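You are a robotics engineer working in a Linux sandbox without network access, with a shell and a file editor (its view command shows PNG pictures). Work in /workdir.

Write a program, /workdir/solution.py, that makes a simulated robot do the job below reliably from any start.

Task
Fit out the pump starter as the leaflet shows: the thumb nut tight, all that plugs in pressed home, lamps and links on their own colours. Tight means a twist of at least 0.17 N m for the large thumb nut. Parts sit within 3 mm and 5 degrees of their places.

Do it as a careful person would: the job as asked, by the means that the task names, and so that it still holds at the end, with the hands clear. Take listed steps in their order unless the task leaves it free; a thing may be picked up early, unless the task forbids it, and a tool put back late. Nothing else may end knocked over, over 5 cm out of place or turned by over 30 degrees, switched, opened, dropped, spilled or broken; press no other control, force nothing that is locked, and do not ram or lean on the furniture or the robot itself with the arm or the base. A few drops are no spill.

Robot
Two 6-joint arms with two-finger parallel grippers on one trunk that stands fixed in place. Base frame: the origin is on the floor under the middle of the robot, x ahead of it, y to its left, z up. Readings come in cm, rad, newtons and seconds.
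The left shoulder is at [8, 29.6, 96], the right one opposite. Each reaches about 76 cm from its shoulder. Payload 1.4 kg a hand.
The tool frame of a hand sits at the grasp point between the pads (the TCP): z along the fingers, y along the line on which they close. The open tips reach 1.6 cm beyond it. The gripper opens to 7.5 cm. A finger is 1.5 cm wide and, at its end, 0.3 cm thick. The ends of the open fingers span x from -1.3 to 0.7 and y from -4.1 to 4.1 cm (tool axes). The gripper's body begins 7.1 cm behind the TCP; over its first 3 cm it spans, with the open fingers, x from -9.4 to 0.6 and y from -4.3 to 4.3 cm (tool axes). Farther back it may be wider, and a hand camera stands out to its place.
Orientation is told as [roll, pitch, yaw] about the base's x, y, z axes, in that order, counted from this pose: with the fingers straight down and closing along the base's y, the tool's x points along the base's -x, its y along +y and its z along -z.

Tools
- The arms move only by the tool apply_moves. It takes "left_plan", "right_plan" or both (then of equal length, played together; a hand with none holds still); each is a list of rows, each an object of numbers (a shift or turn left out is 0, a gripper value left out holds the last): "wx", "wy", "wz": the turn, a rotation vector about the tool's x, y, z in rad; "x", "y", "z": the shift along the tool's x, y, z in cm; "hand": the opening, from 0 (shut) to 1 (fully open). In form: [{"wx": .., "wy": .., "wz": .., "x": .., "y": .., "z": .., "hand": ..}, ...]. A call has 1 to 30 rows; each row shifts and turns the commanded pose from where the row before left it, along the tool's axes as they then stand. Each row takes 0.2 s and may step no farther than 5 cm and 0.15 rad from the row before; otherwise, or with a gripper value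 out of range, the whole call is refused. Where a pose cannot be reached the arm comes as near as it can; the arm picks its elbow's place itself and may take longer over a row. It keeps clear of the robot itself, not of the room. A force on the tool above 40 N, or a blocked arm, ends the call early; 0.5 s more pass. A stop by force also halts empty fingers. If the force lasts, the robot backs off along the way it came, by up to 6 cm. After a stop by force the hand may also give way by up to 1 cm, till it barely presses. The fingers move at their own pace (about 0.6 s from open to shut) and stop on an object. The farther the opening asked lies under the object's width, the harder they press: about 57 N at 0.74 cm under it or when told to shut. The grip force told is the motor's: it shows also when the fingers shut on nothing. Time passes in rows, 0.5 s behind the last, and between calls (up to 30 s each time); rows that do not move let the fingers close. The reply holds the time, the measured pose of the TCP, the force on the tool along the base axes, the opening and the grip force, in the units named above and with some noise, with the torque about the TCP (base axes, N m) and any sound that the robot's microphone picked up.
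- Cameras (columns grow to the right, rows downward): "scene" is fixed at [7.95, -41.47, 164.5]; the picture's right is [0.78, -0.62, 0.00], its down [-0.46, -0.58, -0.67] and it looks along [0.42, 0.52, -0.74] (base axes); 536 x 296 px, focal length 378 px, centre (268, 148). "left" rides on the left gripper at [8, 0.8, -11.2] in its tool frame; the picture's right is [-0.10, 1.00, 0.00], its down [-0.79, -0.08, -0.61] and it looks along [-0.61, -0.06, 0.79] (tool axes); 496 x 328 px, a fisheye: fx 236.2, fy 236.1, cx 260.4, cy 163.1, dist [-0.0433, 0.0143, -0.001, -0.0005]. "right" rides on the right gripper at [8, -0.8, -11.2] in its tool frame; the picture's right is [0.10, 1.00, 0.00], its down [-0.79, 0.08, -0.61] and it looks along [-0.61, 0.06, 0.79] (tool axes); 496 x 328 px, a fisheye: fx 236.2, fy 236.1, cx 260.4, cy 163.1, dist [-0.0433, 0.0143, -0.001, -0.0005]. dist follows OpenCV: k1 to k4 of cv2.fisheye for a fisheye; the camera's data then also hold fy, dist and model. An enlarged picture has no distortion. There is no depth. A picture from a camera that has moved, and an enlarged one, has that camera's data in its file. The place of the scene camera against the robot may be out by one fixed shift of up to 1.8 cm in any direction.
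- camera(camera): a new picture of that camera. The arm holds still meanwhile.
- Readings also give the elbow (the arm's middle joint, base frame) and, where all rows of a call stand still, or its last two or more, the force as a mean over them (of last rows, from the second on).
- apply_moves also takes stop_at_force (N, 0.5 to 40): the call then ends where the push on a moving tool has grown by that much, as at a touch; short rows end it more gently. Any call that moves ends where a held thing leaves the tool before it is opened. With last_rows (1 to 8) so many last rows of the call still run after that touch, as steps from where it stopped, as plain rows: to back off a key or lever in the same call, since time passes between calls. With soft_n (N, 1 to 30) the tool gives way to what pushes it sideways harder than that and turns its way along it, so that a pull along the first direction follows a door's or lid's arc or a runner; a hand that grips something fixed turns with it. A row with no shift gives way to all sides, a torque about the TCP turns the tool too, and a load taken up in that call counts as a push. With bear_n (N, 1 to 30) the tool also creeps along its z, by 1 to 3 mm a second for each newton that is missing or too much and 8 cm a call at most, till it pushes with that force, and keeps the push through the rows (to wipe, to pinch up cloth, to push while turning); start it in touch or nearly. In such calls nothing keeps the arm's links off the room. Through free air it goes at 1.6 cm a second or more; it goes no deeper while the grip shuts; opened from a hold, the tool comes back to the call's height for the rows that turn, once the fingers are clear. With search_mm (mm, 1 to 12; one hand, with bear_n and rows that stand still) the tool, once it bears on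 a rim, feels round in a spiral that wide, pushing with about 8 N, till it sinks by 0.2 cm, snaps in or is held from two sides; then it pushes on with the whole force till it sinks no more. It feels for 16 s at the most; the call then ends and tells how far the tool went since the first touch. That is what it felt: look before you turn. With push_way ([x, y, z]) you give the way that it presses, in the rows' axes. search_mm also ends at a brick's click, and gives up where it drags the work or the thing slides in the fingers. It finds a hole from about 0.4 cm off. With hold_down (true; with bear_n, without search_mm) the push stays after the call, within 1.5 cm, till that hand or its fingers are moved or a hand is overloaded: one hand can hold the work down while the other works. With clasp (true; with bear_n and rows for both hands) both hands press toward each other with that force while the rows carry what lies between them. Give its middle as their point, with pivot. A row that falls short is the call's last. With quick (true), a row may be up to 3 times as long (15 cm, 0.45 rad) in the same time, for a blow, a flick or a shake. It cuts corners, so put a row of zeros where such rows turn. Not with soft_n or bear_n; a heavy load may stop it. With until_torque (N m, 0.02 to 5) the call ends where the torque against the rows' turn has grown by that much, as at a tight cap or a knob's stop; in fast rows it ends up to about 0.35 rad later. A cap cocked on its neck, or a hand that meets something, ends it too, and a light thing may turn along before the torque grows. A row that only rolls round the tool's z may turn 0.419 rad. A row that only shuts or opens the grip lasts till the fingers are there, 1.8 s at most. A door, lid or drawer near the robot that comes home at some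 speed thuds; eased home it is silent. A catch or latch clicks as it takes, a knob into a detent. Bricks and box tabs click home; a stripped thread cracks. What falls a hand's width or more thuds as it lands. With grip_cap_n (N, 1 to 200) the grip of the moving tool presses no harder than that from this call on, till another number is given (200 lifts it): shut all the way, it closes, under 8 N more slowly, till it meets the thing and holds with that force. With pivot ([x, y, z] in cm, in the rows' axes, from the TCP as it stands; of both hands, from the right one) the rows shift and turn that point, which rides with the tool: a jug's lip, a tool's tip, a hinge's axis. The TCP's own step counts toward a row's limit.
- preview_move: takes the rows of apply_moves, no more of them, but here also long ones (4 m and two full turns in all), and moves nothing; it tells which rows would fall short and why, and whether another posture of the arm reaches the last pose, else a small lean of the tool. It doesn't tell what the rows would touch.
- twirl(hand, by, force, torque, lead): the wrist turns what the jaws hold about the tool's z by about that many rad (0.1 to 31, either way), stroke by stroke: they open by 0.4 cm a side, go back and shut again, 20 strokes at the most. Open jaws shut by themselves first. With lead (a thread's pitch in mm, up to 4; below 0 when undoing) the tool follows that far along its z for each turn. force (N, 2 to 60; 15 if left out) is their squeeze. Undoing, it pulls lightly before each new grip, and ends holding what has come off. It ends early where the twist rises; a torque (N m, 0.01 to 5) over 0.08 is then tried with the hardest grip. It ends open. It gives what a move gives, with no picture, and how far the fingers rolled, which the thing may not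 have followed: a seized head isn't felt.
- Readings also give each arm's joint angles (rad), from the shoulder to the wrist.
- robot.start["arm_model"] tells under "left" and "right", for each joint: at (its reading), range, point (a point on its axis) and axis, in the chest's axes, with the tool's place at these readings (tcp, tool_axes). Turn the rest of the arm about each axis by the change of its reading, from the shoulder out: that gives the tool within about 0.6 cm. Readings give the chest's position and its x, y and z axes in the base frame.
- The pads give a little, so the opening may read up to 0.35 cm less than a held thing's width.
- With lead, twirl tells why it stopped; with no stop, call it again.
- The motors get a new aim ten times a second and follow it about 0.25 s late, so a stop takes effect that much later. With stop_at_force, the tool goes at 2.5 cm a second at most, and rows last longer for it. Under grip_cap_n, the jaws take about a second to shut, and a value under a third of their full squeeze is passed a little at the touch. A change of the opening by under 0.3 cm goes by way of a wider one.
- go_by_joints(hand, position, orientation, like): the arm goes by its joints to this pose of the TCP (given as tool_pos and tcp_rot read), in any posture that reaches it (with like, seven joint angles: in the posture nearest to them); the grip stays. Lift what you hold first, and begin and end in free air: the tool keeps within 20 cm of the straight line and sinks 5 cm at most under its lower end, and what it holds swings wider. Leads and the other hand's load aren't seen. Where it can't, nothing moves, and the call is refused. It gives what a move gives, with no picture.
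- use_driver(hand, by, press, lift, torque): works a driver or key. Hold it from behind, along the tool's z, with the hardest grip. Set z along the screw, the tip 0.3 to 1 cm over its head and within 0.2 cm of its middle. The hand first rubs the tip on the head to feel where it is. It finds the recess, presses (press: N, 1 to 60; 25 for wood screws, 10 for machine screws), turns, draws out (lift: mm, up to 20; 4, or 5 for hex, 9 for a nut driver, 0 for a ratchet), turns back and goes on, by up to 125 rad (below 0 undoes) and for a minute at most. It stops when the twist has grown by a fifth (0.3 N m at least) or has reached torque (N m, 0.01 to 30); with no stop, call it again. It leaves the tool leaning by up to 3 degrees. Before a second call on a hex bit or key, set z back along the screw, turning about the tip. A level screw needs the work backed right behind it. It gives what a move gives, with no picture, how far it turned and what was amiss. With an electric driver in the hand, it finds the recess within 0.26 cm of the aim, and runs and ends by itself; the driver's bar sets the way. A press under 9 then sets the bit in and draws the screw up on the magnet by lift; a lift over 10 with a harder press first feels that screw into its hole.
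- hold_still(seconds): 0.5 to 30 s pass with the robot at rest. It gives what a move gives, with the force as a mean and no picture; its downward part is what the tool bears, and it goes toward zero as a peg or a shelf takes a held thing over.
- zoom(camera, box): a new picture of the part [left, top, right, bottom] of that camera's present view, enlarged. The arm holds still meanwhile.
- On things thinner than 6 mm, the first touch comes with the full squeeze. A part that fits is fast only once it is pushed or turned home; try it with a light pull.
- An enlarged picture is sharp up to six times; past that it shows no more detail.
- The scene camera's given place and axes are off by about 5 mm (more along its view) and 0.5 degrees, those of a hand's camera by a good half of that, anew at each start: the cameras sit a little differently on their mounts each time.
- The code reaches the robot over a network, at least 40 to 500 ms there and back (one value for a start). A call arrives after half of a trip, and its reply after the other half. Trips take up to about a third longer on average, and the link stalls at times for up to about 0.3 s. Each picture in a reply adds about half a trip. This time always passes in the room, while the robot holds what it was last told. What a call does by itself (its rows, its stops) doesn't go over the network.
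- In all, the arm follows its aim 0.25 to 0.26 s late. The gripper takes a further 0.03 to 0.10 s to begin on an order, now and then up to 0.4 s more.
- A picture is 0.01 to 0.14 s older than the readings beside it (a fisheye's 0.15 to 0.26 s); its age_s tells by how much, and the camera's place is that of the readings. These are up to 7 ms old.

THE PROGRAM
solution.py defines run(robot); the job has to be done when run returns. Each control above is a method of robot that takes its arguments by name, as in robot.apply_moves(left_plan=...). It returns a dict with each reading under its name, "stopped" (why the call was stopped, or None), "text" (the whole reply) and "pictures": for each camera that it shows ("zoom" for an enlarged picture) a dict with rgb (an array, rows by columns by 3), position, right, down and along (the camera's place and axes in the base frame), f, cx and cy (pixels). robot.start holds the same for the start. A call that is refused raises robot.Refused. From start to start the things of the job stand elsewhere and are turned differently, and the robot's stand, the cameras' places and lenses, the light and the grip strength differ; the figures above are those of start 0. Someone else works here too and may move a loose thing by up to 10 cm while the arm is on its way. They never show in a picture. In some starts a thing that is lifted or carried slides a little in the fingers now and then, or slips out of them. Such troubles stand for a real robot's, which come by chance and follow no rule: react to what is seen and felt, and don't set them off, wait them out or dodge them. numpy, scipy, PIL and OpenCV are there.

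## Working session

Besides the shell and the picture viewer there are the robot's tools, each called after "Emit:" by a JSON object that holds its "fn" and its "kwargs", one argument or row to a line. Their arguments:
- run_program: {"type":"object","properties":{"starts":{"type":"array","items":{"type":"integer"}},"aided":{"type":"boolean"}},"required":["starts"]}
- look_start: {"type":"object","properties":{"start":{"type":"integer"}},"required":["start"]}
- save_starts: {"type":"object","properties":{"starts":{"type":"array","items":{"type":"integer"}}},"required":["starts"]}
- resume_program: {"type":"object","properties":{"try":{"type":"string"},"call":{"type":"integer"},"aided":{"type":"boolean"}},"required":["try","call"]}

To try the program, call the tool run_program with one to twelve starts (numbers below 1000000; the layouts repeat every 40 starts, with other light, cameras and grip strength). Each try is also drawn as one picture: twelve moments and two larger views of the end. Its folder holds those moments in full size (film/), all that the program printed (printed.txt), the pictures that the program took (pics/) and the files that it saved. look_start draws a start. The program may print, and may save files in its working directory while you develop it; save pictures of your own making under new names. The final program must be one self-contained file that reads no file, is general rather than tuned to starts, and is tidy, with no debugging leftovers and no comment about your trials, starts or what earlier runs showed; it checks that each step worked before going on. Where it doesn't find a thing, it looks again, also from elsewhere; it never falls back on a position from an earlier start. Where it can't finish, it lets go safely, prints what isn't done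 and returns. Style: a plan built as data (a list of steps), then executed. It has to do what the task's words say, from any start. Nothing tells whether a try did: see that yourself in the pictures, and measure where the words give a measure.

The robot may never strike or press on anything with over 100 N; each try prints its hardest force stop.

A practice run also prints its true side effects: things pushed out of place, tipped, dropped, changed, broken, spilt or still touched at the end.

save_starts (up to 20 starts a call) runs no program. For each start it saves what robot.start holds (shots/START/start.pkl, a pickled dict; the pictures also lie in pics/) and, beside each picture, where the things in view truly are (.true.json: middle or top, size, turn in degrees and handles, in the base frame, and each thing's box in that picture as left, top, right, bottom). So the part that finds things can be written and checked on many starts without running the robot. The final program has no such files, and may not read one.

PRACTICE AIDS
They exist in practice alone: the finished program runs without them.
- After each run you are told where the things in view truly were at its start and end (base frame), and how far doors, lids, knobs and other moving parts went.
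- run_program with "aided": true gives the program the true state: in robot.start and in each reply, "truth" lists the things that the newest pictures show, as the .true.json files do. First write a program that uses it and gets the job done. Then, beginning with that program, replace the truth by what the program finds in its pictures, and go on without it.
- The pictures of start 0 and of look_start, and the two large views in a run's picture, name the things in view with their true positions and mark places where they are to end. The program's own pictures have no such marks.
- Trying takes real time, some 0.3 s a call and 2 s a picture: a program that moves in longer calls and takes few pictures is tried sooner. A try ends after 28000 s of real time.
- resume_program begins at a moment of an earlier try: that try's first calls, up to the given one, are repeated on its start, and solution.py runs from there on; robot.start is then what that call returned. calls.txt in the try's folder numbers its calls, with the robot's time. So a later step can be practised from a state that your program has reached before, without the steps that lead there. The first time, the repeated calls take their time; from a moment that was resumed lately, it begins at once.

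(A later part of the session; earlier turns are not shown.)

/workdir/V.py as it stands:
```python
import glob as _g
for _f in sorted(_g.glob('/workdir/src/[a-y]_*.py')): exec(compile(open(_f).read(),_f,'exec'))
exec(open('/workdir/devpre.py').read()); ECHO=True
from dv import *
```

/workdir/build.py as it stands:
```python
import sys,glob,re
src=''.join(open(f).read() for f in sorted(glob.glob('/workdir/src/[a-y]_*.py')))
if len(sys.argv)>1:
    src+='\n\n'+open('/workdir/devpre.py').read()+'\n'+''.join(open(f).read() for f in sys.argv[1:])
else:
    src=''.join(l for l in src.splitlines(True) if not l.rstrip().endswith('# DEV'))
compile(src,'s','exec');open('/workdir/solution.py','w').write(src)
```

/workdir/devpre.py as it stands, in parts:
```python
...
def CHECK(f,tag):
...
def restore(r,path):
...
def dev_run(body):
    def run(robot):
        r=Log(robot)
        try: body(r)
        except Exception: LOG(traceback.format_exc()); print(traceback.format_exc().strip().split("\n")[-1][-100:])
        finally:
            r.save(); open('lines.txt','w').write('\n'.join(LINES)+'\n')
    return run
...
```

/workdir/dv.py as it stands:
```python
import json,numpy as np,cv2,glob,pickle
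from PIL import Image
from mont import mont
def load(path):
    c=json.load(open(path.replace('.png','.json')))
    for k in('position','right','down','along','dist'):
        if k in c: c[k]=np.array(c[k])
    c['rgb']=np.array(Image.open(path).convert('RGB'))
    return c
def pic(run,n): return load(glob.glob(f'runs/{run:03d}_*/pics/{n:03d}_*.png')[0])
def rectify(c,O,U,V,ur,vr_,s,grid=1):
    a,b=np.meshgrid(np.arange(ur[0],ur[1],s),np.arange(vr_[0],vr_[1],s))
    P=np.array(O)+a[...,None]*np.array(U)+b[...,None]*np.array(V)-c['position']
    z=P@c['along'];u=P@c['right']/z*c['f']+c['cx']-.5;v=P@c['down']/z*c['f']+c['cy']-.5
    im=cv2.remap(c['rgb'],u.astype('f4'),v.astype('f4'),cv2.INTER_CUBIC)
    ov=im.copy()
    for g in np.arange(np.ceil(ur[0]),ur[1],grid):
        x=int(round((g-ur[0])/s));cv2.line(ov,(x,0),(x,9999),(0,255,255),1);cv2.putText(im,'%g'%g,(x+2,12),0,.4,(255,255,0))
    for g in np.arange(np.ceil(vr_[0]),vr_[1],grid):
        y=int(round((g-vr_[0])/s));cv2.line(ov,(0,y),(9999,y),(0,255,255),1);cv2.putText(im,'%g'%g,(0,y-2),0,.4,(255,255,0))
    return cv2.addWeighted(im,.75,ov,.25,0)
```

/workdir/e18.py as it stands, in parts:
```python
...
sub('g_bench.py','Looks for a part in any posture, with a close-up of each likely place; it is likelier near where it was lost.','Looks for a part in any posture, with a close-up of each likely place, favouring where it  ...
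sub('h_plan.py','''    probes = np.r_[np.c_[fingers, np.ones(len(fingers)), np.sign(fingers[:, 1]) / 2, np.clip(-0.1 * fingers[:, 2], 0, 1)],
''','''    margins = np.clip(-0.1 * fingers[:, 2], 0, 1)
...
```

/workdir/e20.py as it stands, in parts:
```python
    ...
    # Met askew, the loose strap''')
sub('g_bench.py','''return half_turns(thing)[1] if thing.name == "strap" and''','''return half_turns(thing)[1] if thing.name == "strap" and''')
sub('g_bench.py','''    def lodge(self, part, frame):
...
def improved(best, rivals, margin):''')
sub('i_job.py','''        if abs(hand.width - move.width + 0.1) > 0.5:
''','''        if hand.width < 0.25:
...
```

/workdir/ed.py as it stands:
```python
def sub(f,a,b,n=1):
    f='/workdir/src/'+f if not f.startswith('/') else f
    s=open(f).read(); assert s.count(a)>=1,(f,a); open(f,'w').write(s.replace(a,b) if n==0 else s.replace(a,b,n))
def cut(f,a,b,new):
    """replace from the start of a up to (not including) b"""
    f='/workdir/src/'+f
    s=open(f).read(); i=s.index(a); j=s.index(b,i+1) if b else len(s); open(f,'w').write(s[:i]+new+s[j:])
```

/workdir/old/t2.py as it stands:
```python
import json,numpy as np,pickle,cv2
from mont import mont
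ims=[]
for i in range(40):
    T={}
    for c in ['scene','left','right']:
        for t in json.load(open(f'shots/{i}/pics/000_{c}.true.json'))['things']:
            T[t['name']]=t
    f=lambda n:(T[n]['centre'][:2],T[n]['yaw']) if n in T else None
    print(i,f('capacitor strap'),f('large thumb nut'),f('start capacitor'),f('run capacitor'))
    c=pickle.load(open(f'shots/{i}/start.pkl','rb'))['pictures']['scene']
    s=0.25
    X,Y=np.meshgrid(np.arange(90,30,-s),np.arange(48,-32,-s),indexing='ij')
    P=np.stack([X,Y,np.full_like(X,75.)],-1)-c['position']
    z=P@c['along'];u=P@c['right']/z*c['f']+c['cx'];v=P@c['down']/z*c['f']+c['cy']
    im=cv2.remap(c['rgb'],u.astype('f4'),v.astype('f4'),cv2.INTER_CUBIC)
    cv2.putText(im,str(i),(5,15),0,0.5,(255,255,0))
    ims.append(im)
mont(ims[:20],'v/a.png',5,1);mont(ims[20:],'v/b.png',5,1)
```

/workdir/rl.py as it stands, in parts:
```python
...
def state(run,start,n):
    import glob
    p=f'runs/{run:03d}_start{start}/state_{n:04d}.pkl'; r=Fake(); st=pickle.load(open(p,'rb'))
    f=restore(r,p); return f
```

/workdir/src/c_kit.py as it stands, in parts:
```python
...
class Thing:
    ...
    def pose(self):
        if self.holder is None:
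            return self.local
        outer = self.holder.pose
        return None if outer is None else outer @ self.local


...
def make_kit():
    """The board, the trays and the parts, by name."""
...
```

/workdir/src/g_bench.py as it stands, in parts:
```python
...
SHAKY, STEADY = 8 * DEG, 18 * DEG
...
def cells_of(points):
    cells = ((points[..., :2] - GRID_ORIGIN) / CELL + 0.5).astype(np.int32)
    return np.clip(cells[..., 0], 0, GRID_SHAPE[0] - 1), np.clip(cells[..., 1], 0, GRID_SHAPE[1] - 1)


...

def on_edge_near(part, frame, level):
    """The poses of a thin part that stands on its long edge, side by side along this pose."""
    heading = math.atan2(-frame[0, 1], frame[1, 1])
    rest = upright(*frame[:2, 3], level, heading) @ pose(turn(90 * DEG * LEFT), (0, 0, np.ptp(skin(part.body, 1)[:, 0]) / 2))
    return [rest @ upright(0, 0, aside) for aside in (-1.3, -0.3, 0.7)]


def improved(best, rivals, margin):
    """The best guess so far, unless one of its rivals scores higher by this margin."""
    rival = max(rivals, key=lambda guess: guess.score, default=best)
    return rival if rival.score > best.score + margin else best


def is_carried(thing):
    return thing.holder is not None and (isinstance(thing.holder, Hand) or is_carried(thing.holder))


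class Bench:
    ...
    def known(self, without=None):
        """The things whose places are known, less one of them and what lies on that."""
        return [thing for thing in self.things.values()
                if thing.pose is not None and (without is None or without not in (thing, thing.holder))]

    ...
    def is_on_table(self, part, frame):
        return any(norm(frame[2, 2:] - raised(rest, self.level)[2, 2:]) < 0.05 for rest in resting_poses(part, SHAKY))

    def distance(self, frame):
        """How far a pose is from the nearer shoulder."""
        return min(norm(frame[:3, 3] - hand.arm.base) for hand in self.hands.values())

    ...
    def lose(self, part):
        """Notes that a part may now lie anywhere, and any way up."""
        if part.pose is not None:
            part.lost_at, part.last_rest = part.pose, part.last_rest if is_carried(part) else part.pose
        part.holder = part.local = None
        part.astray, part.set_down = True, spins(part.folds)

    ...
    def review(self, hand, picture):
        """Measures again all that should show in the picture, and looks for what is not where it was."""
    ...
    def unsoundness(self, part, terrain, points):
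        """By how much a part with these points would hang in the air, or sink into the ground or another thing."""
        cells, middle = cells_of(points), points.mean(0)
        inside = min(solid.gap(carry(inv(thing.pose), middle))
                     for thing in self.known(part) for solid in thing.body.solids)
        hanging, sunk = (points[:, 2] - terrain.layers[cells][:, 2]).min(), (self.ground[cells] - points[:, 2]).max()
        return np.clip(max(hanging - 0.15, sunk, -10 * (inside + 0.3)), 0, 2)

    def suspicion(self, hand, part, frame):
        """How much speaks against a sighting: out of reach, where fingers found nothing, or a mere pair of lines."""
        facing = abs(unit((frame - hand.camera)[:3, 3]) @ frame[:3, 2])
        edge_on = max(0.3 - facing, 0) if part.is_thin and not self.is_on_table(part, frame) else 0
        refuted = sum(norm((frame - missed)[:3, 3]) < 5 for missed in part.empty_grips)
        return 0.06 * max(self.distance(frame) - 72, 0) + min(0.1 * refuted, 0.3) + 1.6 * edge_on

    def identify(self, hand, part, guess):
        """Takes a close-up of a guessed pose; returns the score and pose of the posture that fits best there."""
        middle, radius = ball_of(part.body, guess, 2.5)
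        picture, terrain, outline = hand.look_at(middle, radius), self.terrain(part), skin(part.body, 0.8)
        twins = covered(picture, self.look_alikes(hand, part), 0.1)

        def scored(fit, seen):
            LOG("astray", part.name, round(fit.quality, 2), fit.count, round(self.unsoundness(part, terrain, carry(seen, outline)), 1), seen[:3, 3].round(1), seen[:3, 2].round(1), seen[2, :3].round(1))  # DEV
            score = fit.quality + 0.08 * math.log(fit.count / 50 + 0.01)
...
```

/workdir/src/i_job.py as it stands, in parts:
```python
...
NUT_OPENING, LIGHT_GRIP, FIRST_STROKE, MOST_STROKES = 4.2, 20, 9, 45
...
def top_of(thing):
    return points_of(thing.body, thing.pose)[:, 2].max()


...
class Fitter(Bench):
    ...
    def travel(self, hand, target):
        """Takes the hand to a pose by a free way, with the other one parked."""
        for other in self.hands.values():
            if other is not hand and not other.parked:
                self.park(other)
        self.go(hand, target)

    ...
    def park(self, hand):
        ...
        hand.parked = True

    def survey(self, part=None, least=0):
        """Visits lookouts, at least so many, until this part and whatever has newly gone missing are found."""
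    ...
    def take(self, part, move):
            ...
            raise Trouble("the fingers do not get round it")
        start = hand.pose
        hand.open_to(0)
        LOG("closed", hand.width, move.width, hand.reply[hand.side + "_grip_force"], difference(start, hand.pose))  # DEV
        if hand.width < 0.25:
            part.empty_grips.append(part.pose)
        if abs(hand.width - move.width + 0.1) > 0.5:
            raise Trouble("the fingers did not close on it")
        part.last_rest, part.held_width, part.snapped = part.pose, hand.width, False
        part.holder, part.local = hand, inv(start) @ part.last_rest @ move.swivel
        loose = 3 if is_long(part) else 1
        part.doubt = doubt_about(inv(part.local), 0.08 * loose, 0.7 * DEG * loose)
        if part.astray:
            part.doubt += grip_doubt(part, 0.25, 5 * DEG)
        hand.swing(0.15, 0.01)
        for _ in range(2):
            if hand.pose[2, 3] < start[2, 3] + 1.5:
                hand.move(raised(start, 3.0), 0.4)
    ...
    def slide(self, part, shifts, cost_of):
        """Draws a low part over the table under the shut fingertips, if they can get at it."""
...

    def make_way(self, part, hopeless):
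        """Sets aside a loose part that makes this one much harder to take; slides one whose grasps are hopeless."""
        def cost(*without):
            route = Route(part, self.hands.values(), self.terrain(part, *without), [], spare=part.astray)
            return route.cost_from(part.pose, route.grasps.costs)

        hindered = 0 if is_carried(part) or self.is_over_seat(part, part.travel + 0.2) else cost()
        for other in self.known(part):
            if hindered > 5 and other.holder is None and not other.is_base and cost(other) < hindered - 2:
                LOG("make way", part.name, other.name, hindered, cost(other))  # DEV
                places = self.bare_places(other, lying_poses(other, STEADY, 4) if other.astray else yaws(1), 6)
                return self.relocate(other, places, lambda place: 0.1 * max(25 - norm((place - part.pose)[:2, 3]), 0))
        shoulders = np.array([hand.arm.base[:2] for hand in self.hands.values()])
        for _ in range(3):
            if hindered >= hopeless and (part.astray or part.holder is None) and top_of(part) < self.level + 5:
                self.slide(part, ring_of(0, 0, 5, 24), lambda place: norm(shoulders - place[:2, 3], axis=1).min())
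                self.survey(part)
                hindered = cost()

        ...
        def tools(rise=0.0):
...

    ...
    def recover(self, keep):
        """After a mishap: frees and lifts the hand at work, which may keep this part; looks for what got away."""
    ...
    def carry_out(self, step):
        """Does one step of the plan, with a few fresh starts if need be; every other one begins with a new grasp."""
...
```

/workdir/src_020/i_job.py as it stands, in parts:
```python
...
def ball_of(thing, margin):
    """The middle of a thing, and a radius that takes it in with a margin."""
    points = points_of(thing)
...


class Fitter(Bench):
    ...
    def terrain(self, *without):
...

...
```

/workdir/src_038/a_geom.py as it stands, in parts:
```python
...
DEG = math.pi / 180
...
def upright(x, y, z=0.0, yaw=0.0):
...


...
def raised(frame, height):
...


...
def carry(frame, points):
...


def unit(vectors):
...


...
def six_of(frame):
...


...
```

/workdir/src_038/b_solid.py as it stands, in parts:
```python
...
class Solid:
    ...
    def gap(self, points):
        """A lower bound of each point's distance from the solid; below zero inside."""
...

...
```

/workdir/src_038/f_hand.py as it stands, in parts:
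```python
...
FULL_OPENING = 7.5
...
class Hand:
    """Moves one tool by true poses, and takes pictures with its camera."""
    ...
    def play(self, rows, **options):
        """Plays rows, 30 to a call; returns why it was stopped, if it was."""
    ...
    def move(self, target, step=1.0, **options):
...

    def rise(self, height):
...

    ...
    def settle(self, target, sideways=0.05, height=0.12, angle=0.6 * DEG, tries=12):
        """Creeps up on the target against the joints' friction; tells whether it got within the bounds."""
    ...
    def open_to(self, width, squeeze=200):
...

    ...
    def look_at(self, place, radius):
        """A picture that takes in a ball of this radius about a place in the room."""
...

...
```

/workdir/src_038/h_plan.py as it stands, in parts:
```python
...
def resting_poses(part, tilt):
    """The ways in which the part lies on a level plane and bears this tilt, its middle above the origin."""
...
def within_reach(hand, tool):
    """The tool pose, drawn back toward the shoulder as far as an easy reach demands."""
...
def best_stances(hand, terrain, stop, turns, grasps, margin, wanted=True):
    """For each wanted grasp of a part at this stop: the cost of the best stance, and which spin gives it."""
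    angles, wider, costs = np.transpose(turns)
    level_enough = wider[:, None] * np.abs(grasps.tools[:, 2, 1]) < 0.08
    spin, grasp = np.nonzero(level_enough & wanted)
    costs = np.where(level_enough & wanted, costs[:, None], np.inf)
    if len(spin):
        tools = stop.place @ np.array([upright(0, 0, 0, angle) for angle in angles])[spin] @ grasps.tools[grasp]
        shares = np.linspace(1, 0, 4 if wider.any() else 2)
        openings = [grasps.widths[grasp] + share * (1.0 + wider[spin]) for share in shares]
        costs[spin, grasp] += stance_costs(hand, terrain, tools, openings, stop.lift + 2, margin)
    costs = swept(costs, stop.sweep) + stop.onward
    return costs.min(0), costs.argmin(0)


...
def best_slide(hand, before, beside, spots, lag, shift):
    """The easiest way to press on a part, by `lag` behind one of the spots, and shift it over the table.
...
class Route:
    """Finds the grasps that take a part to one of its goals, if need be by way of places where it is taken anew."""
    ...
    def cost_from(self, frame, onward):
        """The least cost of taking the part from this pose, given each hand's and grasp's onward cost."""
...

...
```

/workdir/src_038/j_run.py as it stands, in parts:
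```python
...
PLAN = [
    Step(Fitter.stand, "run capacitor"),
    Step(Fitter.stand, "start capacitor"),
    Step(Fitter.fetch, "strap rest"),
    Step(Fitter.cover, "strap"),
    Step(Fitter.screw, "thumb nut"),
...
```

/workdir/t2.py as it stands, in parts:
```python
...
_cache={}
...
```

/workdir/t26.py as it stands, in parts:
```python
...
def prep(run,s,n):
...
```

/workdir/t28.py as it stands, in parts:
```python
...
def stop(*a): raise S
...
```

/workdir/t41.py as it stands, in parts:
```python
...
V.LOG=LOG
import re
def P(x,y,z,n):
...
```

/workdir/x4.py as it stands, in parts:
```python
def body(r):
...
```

View /workdir/v/a.png

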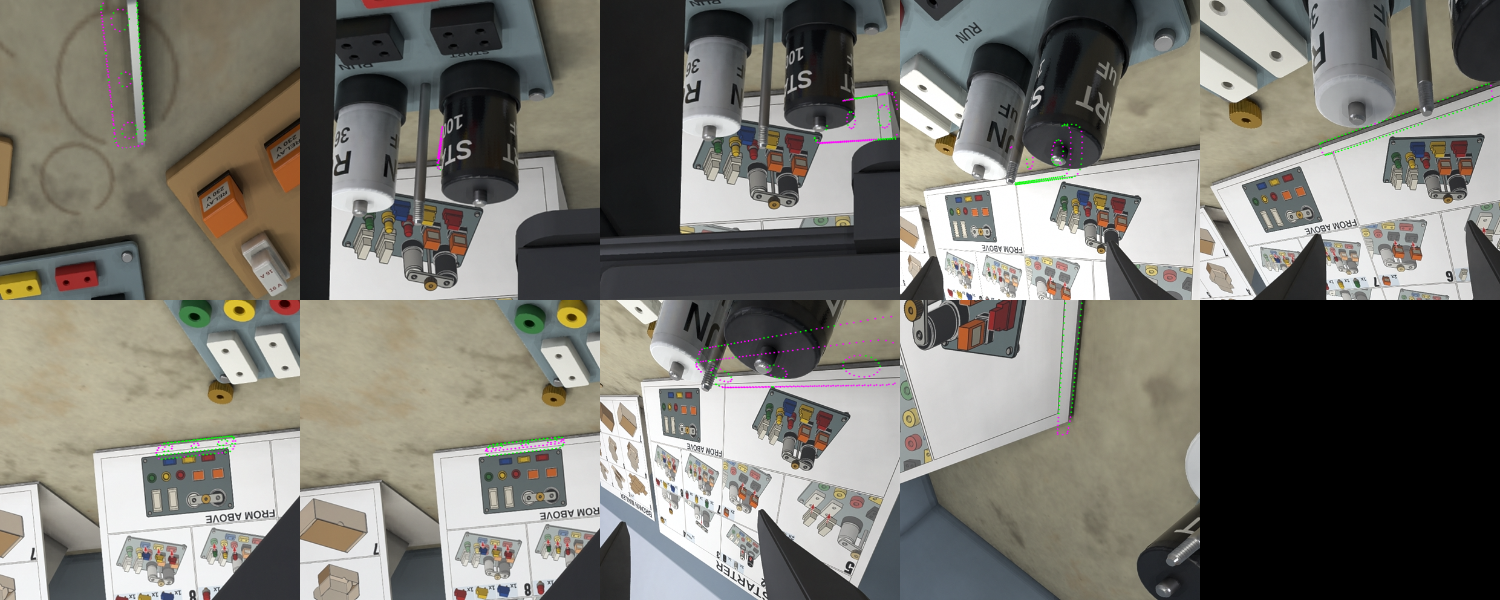

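```bash
cd /workdir && sed -i 's/^for n in (670,376.*/for n in eval(os.environ.get("NS","(670,376,380,390,423,525,527,695,708)")):/; s/^import re/import re,os/' t41.py && NS="(670,390,423,695)" OMP_NUM_THREADS=1 timeout 500 python t41.py v 2>&1 | sed -E 's/ +/ /g' | awk '/---/||/ident/||$3>0.66||($3>0.3&&NR<25)' | cut -c1-130 | head -70; python - <<'EOF'
from V import *
s=make_kit()['strap']
print([r[2].round(2) for r in resting_poses(s,SHAKY)])
EOF
```

```text
--- 345 670
astray strap 0.57 76 0.0 [41. 21.2 73.8] [-0. 0. 1.] [0. 0. 1.]
astray strap 0.56 75 0.0 [40.9 21.2 73.8] [0. 0. 1.] [0. 0. 1.]
astray strap 0.59 73 0.9 [40.5 22.7 74. ] [-0.2 -0. -1. ] [-0. -0.2 -1. ]
astray strap 0.56 63 0.0 [40. 22.7 74.4] [ 0. -0. -1.] [-0. 0. -1.]
astray strap 0.56 74 0.0 [41. 21.2 73.8] [-0. 0. 1.] [0. 0. 1.]
astray strap 0.57 75 0.0 [40.9 21.2 73.8] [0. 0. 1.] [0. 0. 1.]
astray strap 0.56 75 0.0 [41. 21.2 73.8] [-0. 0. 1.] [0. 0. 1.]
astray strap 0.58 76 0.0 [40.9 21.2 73.8] [0. 0. 1.] [0. 0. 1.]
astray strap 0.85 47 0.0 [40.9 22.3 74.8] [ 0. -1. 0.1] [-1. -0. 0.1]
astray strap 0.98 52 0.0 [40.9 22.2 74.8] [ 0. -1. 0.] [-1. 0. 0.]
astray strap 0.85 47 0.0 [40.9 21.6 74.8] [ 0. -1. 0.] [-1. 0. 0.]
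astray strap 0.98 52 0.0 [40.9 22.2 74.8] [ 0. -1. 0.] [-1. 0. 0.]
astray strap 1.0 51 0.7 [40.5 22.2 74.5] [ 0. -1. -0.] [-1. -0.1 -0. ]
astray strap 1.0 50 0.0 [40.4 22.2 74.8] [ 0. -1. 0.] [-1. 0. 0.]
astray strap 0.57 73 0.1 [40.8 22.7 74.3] [ 0. 0.1 -1. ] [-0.1 -0. -1. ]
astray strap 0.56 74 0.0 [41.1 22.7 74.4] [-0. -0. -1.] [ 0. 0. -1.]
identified strap 0.585 [40.9 21.2 73.8] [0. 0. 1.]
--- 345 390
astray strap 0.89 32 0.0 [67.6 11.4 80.8] [0.5 0. 0.9] [-0.5 -0. 0.9]
astray strap 0.87 34 0.0 [67.6 11.3 80.8] [0.5 0. 0.9] [-0.5 -0. 0.9]
astray strap 0.5 106 0.0 [67.1 19.8 83.1] [-0.9 0.2 -0.3] [-0.9 0.2 -0.3]
astray strap 0.52 114 0.1 [66.8 19.4 82.8] [ 1. -0.2 0.2] [-1. -0.2 0.2]
astray strap 0.89 79 0.0 [67.1 19.4 82.2] [-0.5 -0. -0.9] [ 0.5 -0. -0.9]
astray strap 0.89 81 0.0 [66.8 18.9 81.7] [0.5 0. 0.9] [-0.5 -0. 0.9]
astray strap 0.72 75 0.0 [66.1 15.8 81.6] [-0.9 -0.5 0. ] [-1. -0.3 0. ]
astray strap 0.7 73 0.0 [66.1 15.4 81.5] [ 0.8 0.4 -0.4] [ 0.9 -0.2 -0.4]
astray strap 0.83 39 0.0 [67.8 11.5 81.5] [-0.5 -0. -0.9] [ 0.5 -0. -0.9]
astray strap 0.97 34 0.0 [67.7 11.4 80.8] [0.5 0. 0.9] [-0.5 -0. 0.9]
astray strap 0.9 61 0.0 [65.3 15. 81.7] [ 0.5 0.8 -0.4] [ 0.8 -0.4 -0.4]
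astray strap 0.75 40 0.0 [64.9 14.5 81.5] [ 0.6 0.7 -0.4] [ 0.9 -0.2 -0.4]
astray strap 0.88 60 0.0 [65.5 15. 81.5] [-0.6 -0.7 0.3] [0.9 0.4 0.3]
identified strap 0.733 [66.1 15.4 81.5] [ 0.82 0.44 -0.36]
--- 345 423
astray strap 0.94 68 0.1 [68. 11.7 81.2] [0.5 0. 0.8] [-0.5 -0. 0.8]
astray strap 0.95 75 0.1 [68.1 11.7 81.2] [0.5 0. 0.8] [-0.5 -0. 0.8]
astray strap 0.95 79 0.0 [68. 12.1 82. ] [-0.5 -0. -0.8] [-0.5 0. -0.8]
astray strap 0.96 77 0.0 [68.1 12.4 81.2] [0.5 0. 0.9] [0.5 0. 0.9]
astray strap 0.86 74 0.0 [66.5 10.5 82.3] [0.6 0. 0.8] [-0.6 -0. 0.8]
astray strap 0.88 35 0.3 [67.9 16.9 82.5] [-0.1 0.1 -1. ] [ 0.1 0.1 -1. ]
astray strap 0.96 69 0.0 [68.1 12.4 81.2] [0.5 0. 0.9] [0.5 0. 0.9]
astray strap 0.95 78 0.0 [68.1 12.4 81.2] [0.5 0. 0.9] [0.5 0. 0.9]
astray strap 1.0 2 0.7 [68.7 12.4 74.4] [-1. -0. -0.1] [-1. 0. -0.1]
astray strap 1.0 3 0.0 [68.2 12.4 74.8] [-1. -0. 0.] [-1. 0. 0.]
astray strap 0.71 5 0.0 [68. 12.7 74.8] [-1. 0.1 0. ] [-1. 0. 0.]
astray strap 0.96 70 0.0 [68.4 12.5 81.7] [-0.5 -0. -0.9] [ 0.5 -0. -0.9]
astray strap 0.95 79 0.0 [68.4 12.5 81.8] [-0.5 -0. -0.9] [ 0.5 -0. -0.9]
identified strap 0.612 [68.1 12.4 81.2] [0.5 0.02 0.87]
--- 345 695
astray strap 0.73 51 0.0 [67.1 18.5 81.9] [-0.5 -0. -0.9] [ 0.5 -0.1 -0.9]
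astray strap 0.83 54 0.0 [68.1 10.3 83.8] [-0.8 -0.5 0. ] [-1. -0.1 0. ]
astray strap 0.67 102 0.0 [67.4 10.5 84. ] [ 0.9 0.5 -0.2] [ 1. -0.1 -0.2]
astray strap 0.67 38 0.0 [67. 10. 82.] [-0.3 0. -1. ] [-0.2 -0.1 -1. ]
astray strap 0.76 63 0.0 [66.1 18.3 82.5] [-0.5 -0. -0.9] [-0.5 -0. -0.9]
identified strap 0.627 [65.9 18.2 81.6] [0. 0. 1.]
[array([-0. ,  0. , -1. ,  0.6]), array([0., 0., 1., 0.]), array([-1. ,  0. ,  0. ,  1.1]), array([1. , 0. , 0. , 1.1])]
```

```bash
cd /workdir && cat > e21.py <<'EOF'
from ed import sub,cut
cut('g_bench.py','def on_edge_near','def improved','''def on_edge_near(part, frame, level):
    """The poses of a thin part that stands on its long edge, side by side along this pose."""
    rest = next(rest for rest in resting_poses(part, SHAKY) if abs(rest[2, 2]) < 0.5)
    heading = math.atan2(frame[1, 1], frame[0, 1]) - math.atan2(rest[1, 1], rest[0, 1])
    return [upright(*frame[:2, 3], level, heading) @ rest @ upright(0, 0, aside) for aside in (-1, 0, 1)]


''')
sub('g_bench.py','''        inside = min(solid.gap(carry(inv(thing.pose), middle))
                     for thing in self.known(part) for solid in thing.body.solids)
''','''        core, leeway = (points, 0.55) if part.is_thin else (middle, 0.3)
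        inside = min(solid.gap(carry(inv(thing.pose), core)).min()
                     for thing in self.known(part) for solid in thing.body.solids)
''')
sub('g_bench.py','''        cells, middle = cells_of(points), points.mean(0)
        core, leeway = (points, 0.55) if part.is_thin else (middle, 0.3)
''','''        cells, (core, leeway) = cells_of(points), (points, 0.55) if part.is_thin else (points.mean(0), 0.3)
''')
sub('g_bench.py','-10 * (inside + 0.3)','-10 * (inside + leeway)')
sub('g_bench.py','max(0.3 - facing, 0)','max(0.33 - facing, 0)')
sub('g_bench.py','1.6 * edge_on','2 * edge_on')
sub('g_bench.py','''            part.lost_at, part.last_rest = part.pose, part.last_rest if is_carried(part) else part.pose
''','''            part.lost_at = part.pose if part.lost_at is None else part.lost_at
            part.last_rest = part.last_rest if is_carried(part) else part.pose
''')
sub('i_job.py','''        part.last_rest, part.held_width, part.snapped = part.pose, hand.width, False
''','''        part.last_rest, part.lost_at, part.held_width, part.snapped = part.pose, None, hand.width, False
''')
EOF
python e21.py; OMP_NUM_THREADS=1 timeout 500 python t41.py 2>&1 | grep -v " s$" | paste - - | cut -c1-150; cat x4.py; cat x1.py | head -30; ls runs/038_start345/state*
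```

```text
--- 345 670	identified strap 0.993 [40.9 22.2 74.9] [ 0.01 -1.    0.  ]
--- 345 376	identified strap -0.0 [75.6 14.6 74.4] [ 0.  0. -1.]
--- 345 380	identified strap 0.319 [66.7 18.2 82.8] [0.81 0.57 0.15]
--- 345 390	identified strap 0.725 [66.2 19.4 83.8] [0.84 0.53 0.03]
--- 345 423	identified strap 0.605 [67.9 16.9 82.5] [-0.07  0.08 -0.99]
--- 345 525	identified strap 0.378 [79.4 -8.1 75.1] [0.95 0.03 0.3 ]
--- 345 527	identified strap 0.322 [79.7 -8.6 75.2] [-0.83  0.01 -0.55]
--- 345 695	identified strap 0.627 [65.9 18.2 81.6] [0. 0. 1.]
--- 345 708	identified strap -0.074 [78.5 16.8 74.8] [0.82 0.02 0.57]
def body(r):
    f=restore(r,'/workdir/runs/031_start229/state_0317.pkl')
    f.make_way(f.things['thumb nut'],np.inf); CHECK(f,'done')
    for h in f.hands.values(): f.park(h)
run=dev_run(body)
def body(r):
    seed=int(abs(r.start['left_tool_pos'][0]*1000+r.start['right_tool_pos'][1]*77))
    rng=np.random.default_rng(seed); f=Fitter(r); f.survey(least=4)
    follow=Hand.follow; armed=[False]
    def slipping(hand,route):
        if armed[0] and f.riders(hand):
            armed[0]=False
            tools=[t for pair in zip([hand.pose,*route],route) for t in between(*pair,1.0,0.12)]
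            k=int(rng.uniform(0,.9)*len(tools)); follow(hand,[t for t in tools[:k+1][::3]]+[tools[k]])
            LOG('DROP',f.riders(hand)[0].name,f.riders(hand)[0].pose[:3,3].round(1))
            hand.open_to(hand.width+1.5); hand.rest(); hand.open_to(0); return 'slipped'
        return follow(hand,route)
    Hand.follow=slipping
    if rng.uniform()<.5:
        c=rng.integers(2)
        todo=[(PLAN[0],c==0),(PLAN[1],c==1),(PLAN[2],0),(PLAN[3],1),(Step(Fitter.start_thread,'thumb nut'),1)]
    else:
        todo=[(PLAN[rng.choice(g)],1) for g in ([0,1],[6,7],[8,9],[10,11,12],[13,14,15])]
    for step,drop in todo:
        armed[0]=bool(drop)
        try: f.carry_out(step); print(step.part,'ok')
        except Trouble as t:
            print(step.part,'FAILED'); LOG('FAILED',step.part)
            if len(todo[2])and todo[2][0] is PLAN[2]: break
            f.things[step.part].holder=f.things[step.part].local=None; f.things.pop(step.part)
        CHECK(f,'done')
    for h in f.hands.values(): f.park(h)
run=dev_run(body)
runs/038_start345/state_0057.pkl
runs/038_start345/state_0086.pkl
runs/038_start345/state_0120.pkl
runs/038_start345/state_0156.pkl
runs/038_start345/state_0180.pkl
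runs/038_start345/state_0207.pkl
runs/038_start345/state_0230.pkl
runs/038_start345/state_0266.pkl
runs/038_start345/state_0292.pkl
runs/038_start345/state_0314.pkl
runs/038_start345/state_0347.pkl
runs/038_start345/state_0365.pkl
runs/038_start345/state_0414.pkl
runs/038_start345/state_0444.pkl
runs/038_start345/state_0476.pkl
runs/038_start345/state_0518.pkl
runs/038_start345/state_0572.pkl
runs/038_start345/state_0604.pkl
runs/038_start345/state_0629.pkl
runs/038_start345/state_0661.pkl
runs/038_start345/state_0708.pkl
runs/038_start345/state_0710.pkl
runs/038_start345/state_0714.pkl
```

```bash
cd /workdir && for f in runs/0[23]*/lines.txt; do n=$(grep -c "identified strap [0-9]" $f); [ $n -gt 0 ] && echo -n "$(dirname $f | cut -c6-):$n "; done; echo; grep -n "def gap" -A6 src/b_solid.py
```

```text
030_start200:4 030_start202:4 030_start203:5 031_start201:1 031_start212:1 031_start213:1 031_start214:1 031_start215:1 035_start320:1 035_start321:1 035_start322:1 035_start323:1 035_start324:1 035_start326:2 036_start331:1 036_start332:1 036_start333:1 036_start335:1 037_start339:1 037_start341:1 037_start342:1 037_start343:1 038_start344:1 038_start345:44 038_start346:1 038_start347:1 038_start348:1 038_start350:1 
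29:    def gap(self, points):
30-        """A lower bound of each point's distance from the solid; below zero inside."""
31-        return (points @ self.planes[:, :3].T + self.planes[:, 3]).max(-1)
32-
33-    def outline(self, eye):
34-        """The silhouette seen from the eye, as pairs of indices into the points."""
35-        along = unit(self.centre - eye)
```

```bash
cd /workdir && cat > t42.py <<'EOF'
from t26 import *
import t26,re
def LOG(*a): pass
V.LOG=LOG
for d in sorted(glob.glob('runs/03[05678]_*')):
    if d.endswith('345'): continue
    run,s=int(d[5:8]),int(d.split('start')[1])
    if run in(35,36) and s%2: continue
    for l in open(d+'/lines.txt'):
        m=re.match(r'\[(\d+) \d+s\] identified strap ([-\d.]+) (.*)',l)
        if m:
            n=int(m[1])
            try: f,h,pc=prep(run,s,n)
            except Exception as e: print(d,n,'skip',repr(e)[:40]); continue
            t=f.things['strap']
            if t.pose is None: print(d[5:],n,'nopose',m[2]); continue
            b=f.identify(h,t,t.pose); print(d[5:],n,m[2],re.sub(' +',' ',m[3])[:40],'->',round(b.score,2),b.pose[:3,3].round(1))
    _cache.clear()
EOF
OMP_NUM_THREADS=1 timeout 400 python t42.py 2>&1 | grep -v identified | cut -c1-130 | tail -40
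cat > x4.py <<'EOF'
def body(r):
    f=restore(r,'/workdir/runs/038_start345/state_0414.pkl'); s=f.things['strap']
    s.lost_at=upright(40,21,79); s.empty_grips=[s.pose]; f.shunned=[]
    f.recover(keep=None); f.carry_out(PLAN[3]); CHECK(f,'done')
    for h in f.hands.values(): f.park(h)
run=dev_run(body)
EOF
python build.py x4.py
```

```text
030_start200 362 1.083 [41.7 9.6 76.2] [ 0. 0. -1.] -> 1.08 [41.7  9.6 75.6]
030_start200 367 1.03 [41.6 9.6 75.6] [-0. -0. 1.] -> 1.03 [41.6  9.6 75.6]
030_start200 413 1.068 [55.1 11.8 76.4] [0. 0. 1.] -> 1.07 [55.1 11.8 76.4]
030_start200 419 0.965 [55.1 11.9 76.4] [0. 0. 1.] -> 0.96 [55.  11.9 76.4]
Traceback (most recent call last):
  File "/workdir/t42.py", line 18, in <module>
    _cache.clear()
    ^^^^^^
NameError: name '_cache' is not defined
```

```bash
cd /workdir && sed -i 's/    _cache.clear()/    import t2; t2._cache.clear()/' t42.py && OMP_NUM_THREADS=1 timeout 400 python t42.py 2>&1 | grep -v identified | cut -c1-130 | tail -40
```

```text
030_start200 362 1.083 [41.7 9.6 76.2] [ 0. 0. -1.] -> 1.08 [41.7  9.6 75.6]
030_start200 367 1.03 [41.6 9.6 75.6] [-0. -0. 1.] -> 1.03 [41.6  9.6 75.6]
030_start200 413 1.068 [55.1 11.8 76.4] [0. 0. 1.] -> 1.07 [55.1 11.8 76.4]
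030_start200 419 0.965 [55.1 11.9 76.4] [0. 0. 1.] -> 0.96 [55.  11.9 76.4]
030_start202 404 1.083 [48.5 9.2 74. ] [-0. -0. -1.] -> 1.09 [48.5  9.2 73.4]
030_start202 409 1.074 [48.5 9.2 73.4] [0. 0. 1.] -> 1.08 [48.5  9.2 73.4]
030_start202 455 1.042 [57.4 13.9 75.8] [0. 0. 1.] -> 1.04 [57.4 13.9 75.8]
030_start202 460 1.048 [57.3 13.9 75.8] [0. 0. 1.] -> 1.05 [57.3 13.9 75.8]
030_start203 335 0.905 [49.3 7.3 74.9] [-0. 0. -1.] -> 0.9 [49.3  7.3 74.3]
030_start203 340 1.059 [49.3 7.3 74.3] [ 0. -0. 1.] -> 1.06 [49.3  7.3 74.3]
030_start203 394 1.068 [55. 11.2 76.8] [0. 0. 1.] -> 1.07 [55.  11.2 76.8]
030_start203 400 1.079 [55. 11.6 76.8] [0. 0. 1.] -> 1.08 [55.  11.6 76.8]
030_start203 406 1.006 [55. 11.5 76.8] [0. 0. 1.] -> 1.01 [55.  11.5 76.8]
035_start320 309 1.065 [57.3 13. 76.1] [0. 0. 1.] -> 1.07 [57.3 13.  76.1]
035_start322 303 1.043 [57.3 13.8 75.9] [0. 0. 1.] -> 1.04 [57.3 13.8 75.9]
035_start324 307 1.051 [54.5 10.3 76.6] [0. 0. 1.] -> 1.05 [54.5 10.3 76.6]
035_start326 294 1.045 [57.4 13.5 76.7] [0. 0. 1.] -> 1.04 [57.4 13.5 76.7]
035_start326 342 0.946 [57.6 13.5 76.7] [0. 0. 1.] -> 0.95 [57.6 13.5 76.7]
036_start332 300 1.026 [57.4 13.6 75.9] [0. 0. 1.] -> 1.03 [57.4 13.6 75.9]
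037_start339 317 1.025 [57.7 14.3 76.1] [0. 0. 1.] -> 1.02 [57.7 14.3 76.1]
037_start341 297 1.058 [57.3 12.4 75.9] [0. 0. 1.] -> 1.06 [57.3 12.4 75.9]
037_start342 301 0.962 [57.9 5.8 77.4] [0. 0. 1.] -> 0.96 [57.9  5.8 77.4]
037_start343 312 1.063 [57.6 13.4 76.4] [0. 0. 1.] -> 1.06 [57.6 13.4 76.4]
038_start344 329 1.096 [54.6 11.1 76.5] [0. 0. 1.] -> 1.1 [54.6 11.1 76.5]
038_start346 291 1.045 [57.3 12.3 76.1] [0. 0. 1.] -> 1.04 [57.3 12.3 76.1]
038_start347 285 1.039 [57.5 13.8 75.7] [0. 0. 1.] -> 1.04 [57.5 13.8 75.7]
038_start348 244 1.062 [57.7 14.1 75.7] [0. 0. 1.] -> 1.06 [57.7 14.1 75.7]
038_start350 291 0.901 [54.8 12.3 75.9] [0. 0. 1.] -> 0.9 [54.8 12.3 75.9]
```

```bash
cd /workdir && cat > e22.py <<'EOF'
from ed import sub,cut
cut('g_bench.py','    def suspicion','    def identify','''    def suspicion(self, hand, part, frame):
        """How much speaks against a sighting that is out of reach, or where the fingers have found nothing.

        Any pair of lines passes for a thin part that is seen edge-on and need not lie on the table.
        """
        facing = abs(unit((frame - hand.camera)[:3, 3]) @ frame[:3, 2])
        mere_lines = 0.1 + 2 * max(0.33 - facing, 0) if part.is_thin and not self.is_on_table(part, frame) else 0
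        refuted = sum(norm((frame - missed)[:3, 3]) < 5 for missed in part.empty_grips)
        return 0.06 * max(self.distance(frame) - 72, 0) + min(0.1 * refuted, 0.3) + mere_lines

''')
EOF
python e22.py; python build.py && python lint.py; python build.py x4.py
```

```text
used once: []
2534 lines; >120: 0 max 120
[]
```

Emit:
{"fn": "resume_program", "kwargs": {
  "try": "runs/038_start345",
  "call": 414
}}

```text
start 345: the program ran to its end; ended at 1809 s after 445 calls; force stops 0; side effects: none; picture: runs/039_start345/film.png
truly, at the start (base frame, cm): start capacitor middle [72.8, 26.4, 77.6], turned -57.0 degrees; run capacitor middle [64.9, 24.5, 77.6], turned -82.0 degrees; capacitor strap middle [64.8, -13.0, 76.0], turned -91.0 degrees; fuse carrier middle [53.1, 35.4, 76.5], turned -60.0 degrees; plug-in relay middle [46.3, 31.5, 76.7], turned -60.0 degrees; fuse carrier middle [55.9, 30.6, 76.5], turned -60.0 degrees; plug-in relay middle [49.2, 26.6, 76.7], turned -60.0 degrees; red pilot lamp middle [48.5, -13.1, 76.3], turned -93.0 degrees; red link plug middle [42.2, -17.3, 76.2], turned -93.0 degrees; yellow pilot lamp middle [48.2, -17.5, 76.3], turned -93.0 degrees; yellow link plug middle [42.7, -8.2, 76.2], turned -93.0 degrees; green pilot lamp middle [48.7, -8.7, 76.3], turned -93.0 degrees; blue link plug middle [42.5, -12.8, 76.2], turned -93.0 degrees; large thumb nut middle [69.9, -4.4, 74.7], turned -105.0 degrees; brown mailer left front ear middle [41.8, -39.5, 74.1], turned to -0.0 degrees (shut 90.0, open 0.0); brown mailer front wall middle [41.7, -51.0, 74.1], turned to 0.0 degrees (shut 90.0, open 0.0)
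truly, at the end (base frame, cm): start capacitor middle [65.1, 15.8, 78.8], turned -113.0 degrees; run capacitor middle [65.1, 9.4, 78.8], turned -115.0 degrees; capacitor strap middle [54.2, 20.7, 75.1], turned 173.0 degrees; fuse carrier middle [53.1, 35.4, 76.5], turned -60.0 degrees; plug-in relay middle [46.3, 31.5, 76.7], turned -60.0 degrees; fuse carrier middle [55.9, 30.6, 76.5], turned -60.0 degrees; plug-in relay middle [49.2, 26.6, 76.7], turned -60.0 degrees; red pilot lamp middle [48.5, -13.1, 76.3], turned -93.0 degrees; red link plug middle [42.2, -17.3, 76.2], turned -93.0 degrees; yellow pilot lamp middle [48.2, -17.5, 76.3], turned -93.0 degrees; yellow link plug middle [42.7, -8.2, 76.2], turned -93.0 degrees; green pilot lamp middle [48.7, -8.7, 76.3], turned -93.0 degrees; blue link plug middle [42.5, -12.8, 76.2], turned -93.0 degrees; large thumb nut middle [69.9, -4.4, 74.7], turned -105.0 degrees; fuse block middle [51.4, 31.2, 74.7], turned -60.0 degrees; strap rest middle [43.6, 6.5, 74.8], turned -114.0 degrees
truly, parts that move: brown mailer left front ear turns from 90 (shut) to 0 (open) degrees: -0 at the start, -0 to -0 on the way, -0 at the end; brown mailer front wall turns from 90 (shut) to 0 (open) degrees: 0 at the start, 0 to 0 on the way, 0 at the end; brown mailer left inner wall turns from 90 (shut) to 0 (open) degrees: 0 at the start, 0 to 0 on the way, 0 at the end
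strap: the fingers did not close on it
strap: the fingers did not close on it
strap: the fingers did not close on it
strap: the fingers did not close on it
strap: the fingers did not close on it
strap: the fingers did not close on it
strap: the fingers did not close on it
strap: the fingers did not close on it
strap: the fingers did not close on it
strap: the fingers did not close on it
strap: the fingers did not close on it
strap: the fingers did not close on it
<run_path>.Trouble: the strap could not be fitted
```

```bash
cd /workdir; W=140 ./L 39 345 'taking|TROUBLE|closed|identified|placing|slide|STOPP|CHECK (held|laid)' | head -48; ls -l --time-style=full-iso runs/039_start345/state* | awk '{print substr($7,1,8), $9}' | sed 's/runs.*state_//' | tr '\n' ' '
```

```text
[423] identified strap .52 [68. 17.1 82.5] [-.07 .1 -.99]
[423] taking strap 16.212 left 12 1.0 [67.235 17.872 83.47 .948 2.139 -.398]
[428] identified strap -.015 [69.3 17.4 82.3] [.44 -.19 .88]
[429] identified strap -.052 [75.7 -43.1 80.3] [-. . -1.]
[430] identified strap .337 [47.8 -39.8 80.4] [.1 -.01 -.99]
[431] identified strap .332 [58.5 -2.4 74.] [-.02 -1. .02]
[432] identified strap -.0 [66.9 16.7 74.9] [.98 .22 .]
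[433] identified strap .357 [67.1 17.3 82.2] [. -. -1.]
[437] identified strap .966 [41. 21.6 74.9] [-. 1. .]
[437] taking strap 19.832 left 12 .1 [38.016 23.052 77.364 1.663 1.017 -.071]
[442] identified strap .748 [40.4 21.6 74.9] [-.01 1. .]
[454] closed .0 2.2 45.4 [-.043 .074 -.095 .005 .003 .007]
[454] TROUBLE strap the fingers did not close on it
[462] identified strap .921 [42.2 21.8 74.9] [-.05 1. .]
[462] taking strap 21.323 left 12 .1 [40.038 22.744 78.514 1.903 -2.142 1.18]
[467] identified strap .89 [42.2 21.7 74.9] [-.05 1. .]
[467] taking strap 21.329 left 12 .1 [40.097 22.655 78.514 1.896 -2.146 1.179]
[482] closed .03 2.2 43.7 [-.033 .041 -.098 .004 .007 .002]
[482] TROUBLE strap the fingers did not close on it
[490] identified strap .798 [42.9 22.3 74.9] [.06 -1. .]
[490] taking strap 18.814 left 12 .1 [40.867 21.049 78.514 -1.76 -2.215 -1.159]
[495] identified strap .846 [43. 22.3 74.9] [.06 -1. .]
[495] taking strap 20.246 left 12 .1 [41.15 21.266 78.266 -1.763 -2.214 -1.16]
[506] closed .01 2.2 43.3 [.011 -.01 .01 -. -. -.]
[506] TROUBLE strap the fingers did not close on it
[514] identified strap .749 [43.9 21.9 74.9] [-. 1. .]
[514] taking strap 20.473 left 12 .1 [41.532 23.023 77.686 1.679 1.146 -.22]
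[519] identified strap .569 [47.2 18.8 73.8] [. -.25 .97]
[519] taking strap 14.426 left 12 1.0 [47.178 18.238 75.821 -.042 3.112 .402]
[524] identified strap .612 [43.8 22.6 74.9] [. -1. .]
[524] taking strap 24.255 left 12 .1 [41.676 21.558 78.514 -1.835 -2.178 -1.17]
[529] identified strap .748 [44. 22.4 74.9] [. -1. .]
[542] closed .01 2.2 42.4 [.104 -.076 .02 . . -.002]
[542] TROUBLE strap the fingers did not close on it
[550] identified strap .715 [44.2 22.4 74.9] [.01 -1. .]
[550] taking strap 27.25 left 12 .1 [42.081 21.343 78.514 -1.831 -2.18 -1.17]
[555] identified strap .735 [44.3 22.4 74.9] [.01 -1. .]
[555] taking strap 28.684 left 12 .1 [42.305 21.527 78.266 -1.829 -2.181 -1.169]
[569] closed .0 2.2 46.1 [-. -. .01 -. -. .]
[569] TROUBLE strap the fingers did not close on it
[576] identified strap .696 [46.1 21.9 74.9] [. 1. .]
[577] identified strap .413 [33.1 6.5 74.4] [. . -1.]
[578] identified strap .436 [58.5 -1. 74.9] [.07 -1. -.]
[579] identified strap .276 [66.7 19.1 82.2] [-.3 .01 -.95]
[580] identified strap .51 [66.2 14.2 83.3] [.25 .03 .97]
[598] identified strap .741 [45.3 22.5 74.9] [-.01 -1. .]
[598] taking strap 31.636 left 12 .1 [43.385 21.647 78.266 -1.853 -2.169 -1.173]
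[603] identified strap .741 [45.4 22.5 74.9] [-.01 -1. .]
12:34:21 0454.pkl 12:35:23 0482.pkl 12:36:17 0506.pkl 12:38:06 0542.pkl 12:39:31 0569.pkl 12:41:54 0615.pkl 12:43:01 0640.pkl 12:44:13 0667.pkl 12:45:15 0693.pkl 12:50:46 0738.pkl 12:57:30 0784.pkl 13:10:30 0856.pkl 
```

```bash
cd /workdir && grep -n "^Slide" -B1 -A16 src/h_plan.py | head -40; cat > e23.py <<'EOF'
from ed import sub,cut
sub('h_plan.py','''    level_enough = wider[:, None] * np.abs(grasps.tools[:, 2, 1]) < 0.08
''','''    level_enough = wider[:, None] * (np.abs(grasps.tools[:, 2, 1]) + (abs(stop.place[2, 2]) < 0.9)) < 0.08
''')
sub('i_job.py','''    def make_way(self, part, hopeless):''','''    def topple(self, part):
        """Pushes over a thin part that stands on its edge, if the shut fingertips can get at it."""
        before, beside = self.terrain(), self.terrain(part)
        spot = np.r_[ball_of(part.body, part.pose, 0)[0][:2], top_of(part) - 0.7]
        slides = [best_slide(hand, before, beside, [spot], 1.6, way * part.pose[:2, 2])
                  for hand in self.hands.values() for way in (-3.5, 3.5)]
        cost, hand, tool, shift = min(slides, key=lambda slide: slide.cost)
        LOG("topple", cost, hand.side, shift, six_of(tool))  # DEV
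        if cost == np.inf:
            return
        self.travel(hand, within_reach(hand, raised(tool, 4.0)))
        hand.open_to(0, LIGHT_GRIP)
        for height in (1.5, 0.0):
            hand.settle(raised(tool, height), 0.3, 0.2, 2 * DEG)
        hand.move(upright(*shift) @ tool, 0.4)
        hand.rise(4.0)
        hand.open_to(FULL_OPENING)
        self.lose(part)
        self.review(hand, hand.look_at(spot, 12.0))
        self.survey(part)

    def make_way(self, part, hopeless):''')
sub('i_job.py','''        hindered = 0 if is_carried(part) or self.is_over_seat''','''        if part.is_thin and not is_carried(part) and abs(part.pose[2, 0]) > 0.9:
            self.topple(part)
        hindered = 0 if is_carried(part) or self.is_over_seat''')
EOF
python e23.py; python build.py && python lint.py; cat > t43.py <<'EOF'
from rl import *
import time
f=state(39,345,454); s=f.things['strap']; print(s.pose.round(2)); f.shunned=[]
class Stop_(Exception): pass
def trav(h,t): print('travel',h.side,six_of(t).round(2)); raise Stop_
f.travel=trav
t=time.time()
try: f.topple(s)
except Stop_: pass
print(time.time()-t)
r=Route(s,f.hands.values(),f.terrain(s),[],spare=True); print(r.cost_from(s.pose,r.grasps.costs))
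EOF
OMP_NUM_THREADS=1 timeout 200 python t43.py 2>&1 | tail
```

```text
223-
224:Slide = namedtuple("Slide", "cost hand tool shift")
225-
226-
227-def fingertip_poses(hand, spot):
228-    """Tool poses, leaned and rolled in many ways, at which an edge of the shut fingers' ends rests on the spot."""
229-    heading = math.atan2(spot[1] - hand.arm.base[1], spot[0] - hand.arm.base[0])
230-    for yaw, pitch, roll in itertools.product((-20, 0, 20), range(20, 75, 5), (-90, 0, 90)):
231-        rotation = tool_rotation(heading + yaw * DEG, pitch * DEG) @ turn([0, 0, roll * DEG])
232-        corners = np.r_[FINGER_TIP, np.multiply(FINGER_TIP, [1, -1, 1])] @ rotation.T
233-        yield pose(rotation, spot - corners[corners[:, 2] < corners[:, 2].min() + 0.02].mean(0))
234-
235-
236-def best_slide(hand, before, beside, spots, lag, shift):
237-    """The easiest way to press on a part, by `lag` behind one of the spots, and shift it over the table.
238-
239-    The terrain `before` has the part in it, the one `beside` has not.
240-    """
used once: []
2556 lines; >120: 0 max 120
[]
[[-0.    1.   -0.07 40.54]
 [-0.    0.07  1.   21.26]
 [ 1.    0.    0.   74.88]
 [ 0.    0.    0.    1.  ]]
topple 0.224 left [-0.231  3.492] [40.558 19.956 76.8   -0.152  2.789  0.027]
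travel left [40.56 19.96 80.8  -0.15  2.79  0.03]
0.4306769371032715
inf
```

```bash
cd /workdir && cat > x4.py <<'EOF'
import time as _time
def body(r):
    global ATTEMPTS
    ATTEMPTS=3; t0=_time.time(); play=Hand.play
    def limited(*a,**k):
        if _time.time()-t0>780: raise KeyError('time')
        return play(*a,**k)
    Hand.play=limited
    f=restore(r,'/workdir/runs/038_start345/state_0414.pkl'); s=f.things['strap']
    s.lost_at=upright(40,21,79); s.empty_grips=[s.pose]; f.shunned=[]
    f.recover(keep=None); f.carry_out(PLAN[3]); CHECK(f,'done')
    for h in f.hands.values(): f.park(h)
run=dev_run(body)
EOF
python build.py x4.py
```

```text
(no output)
```

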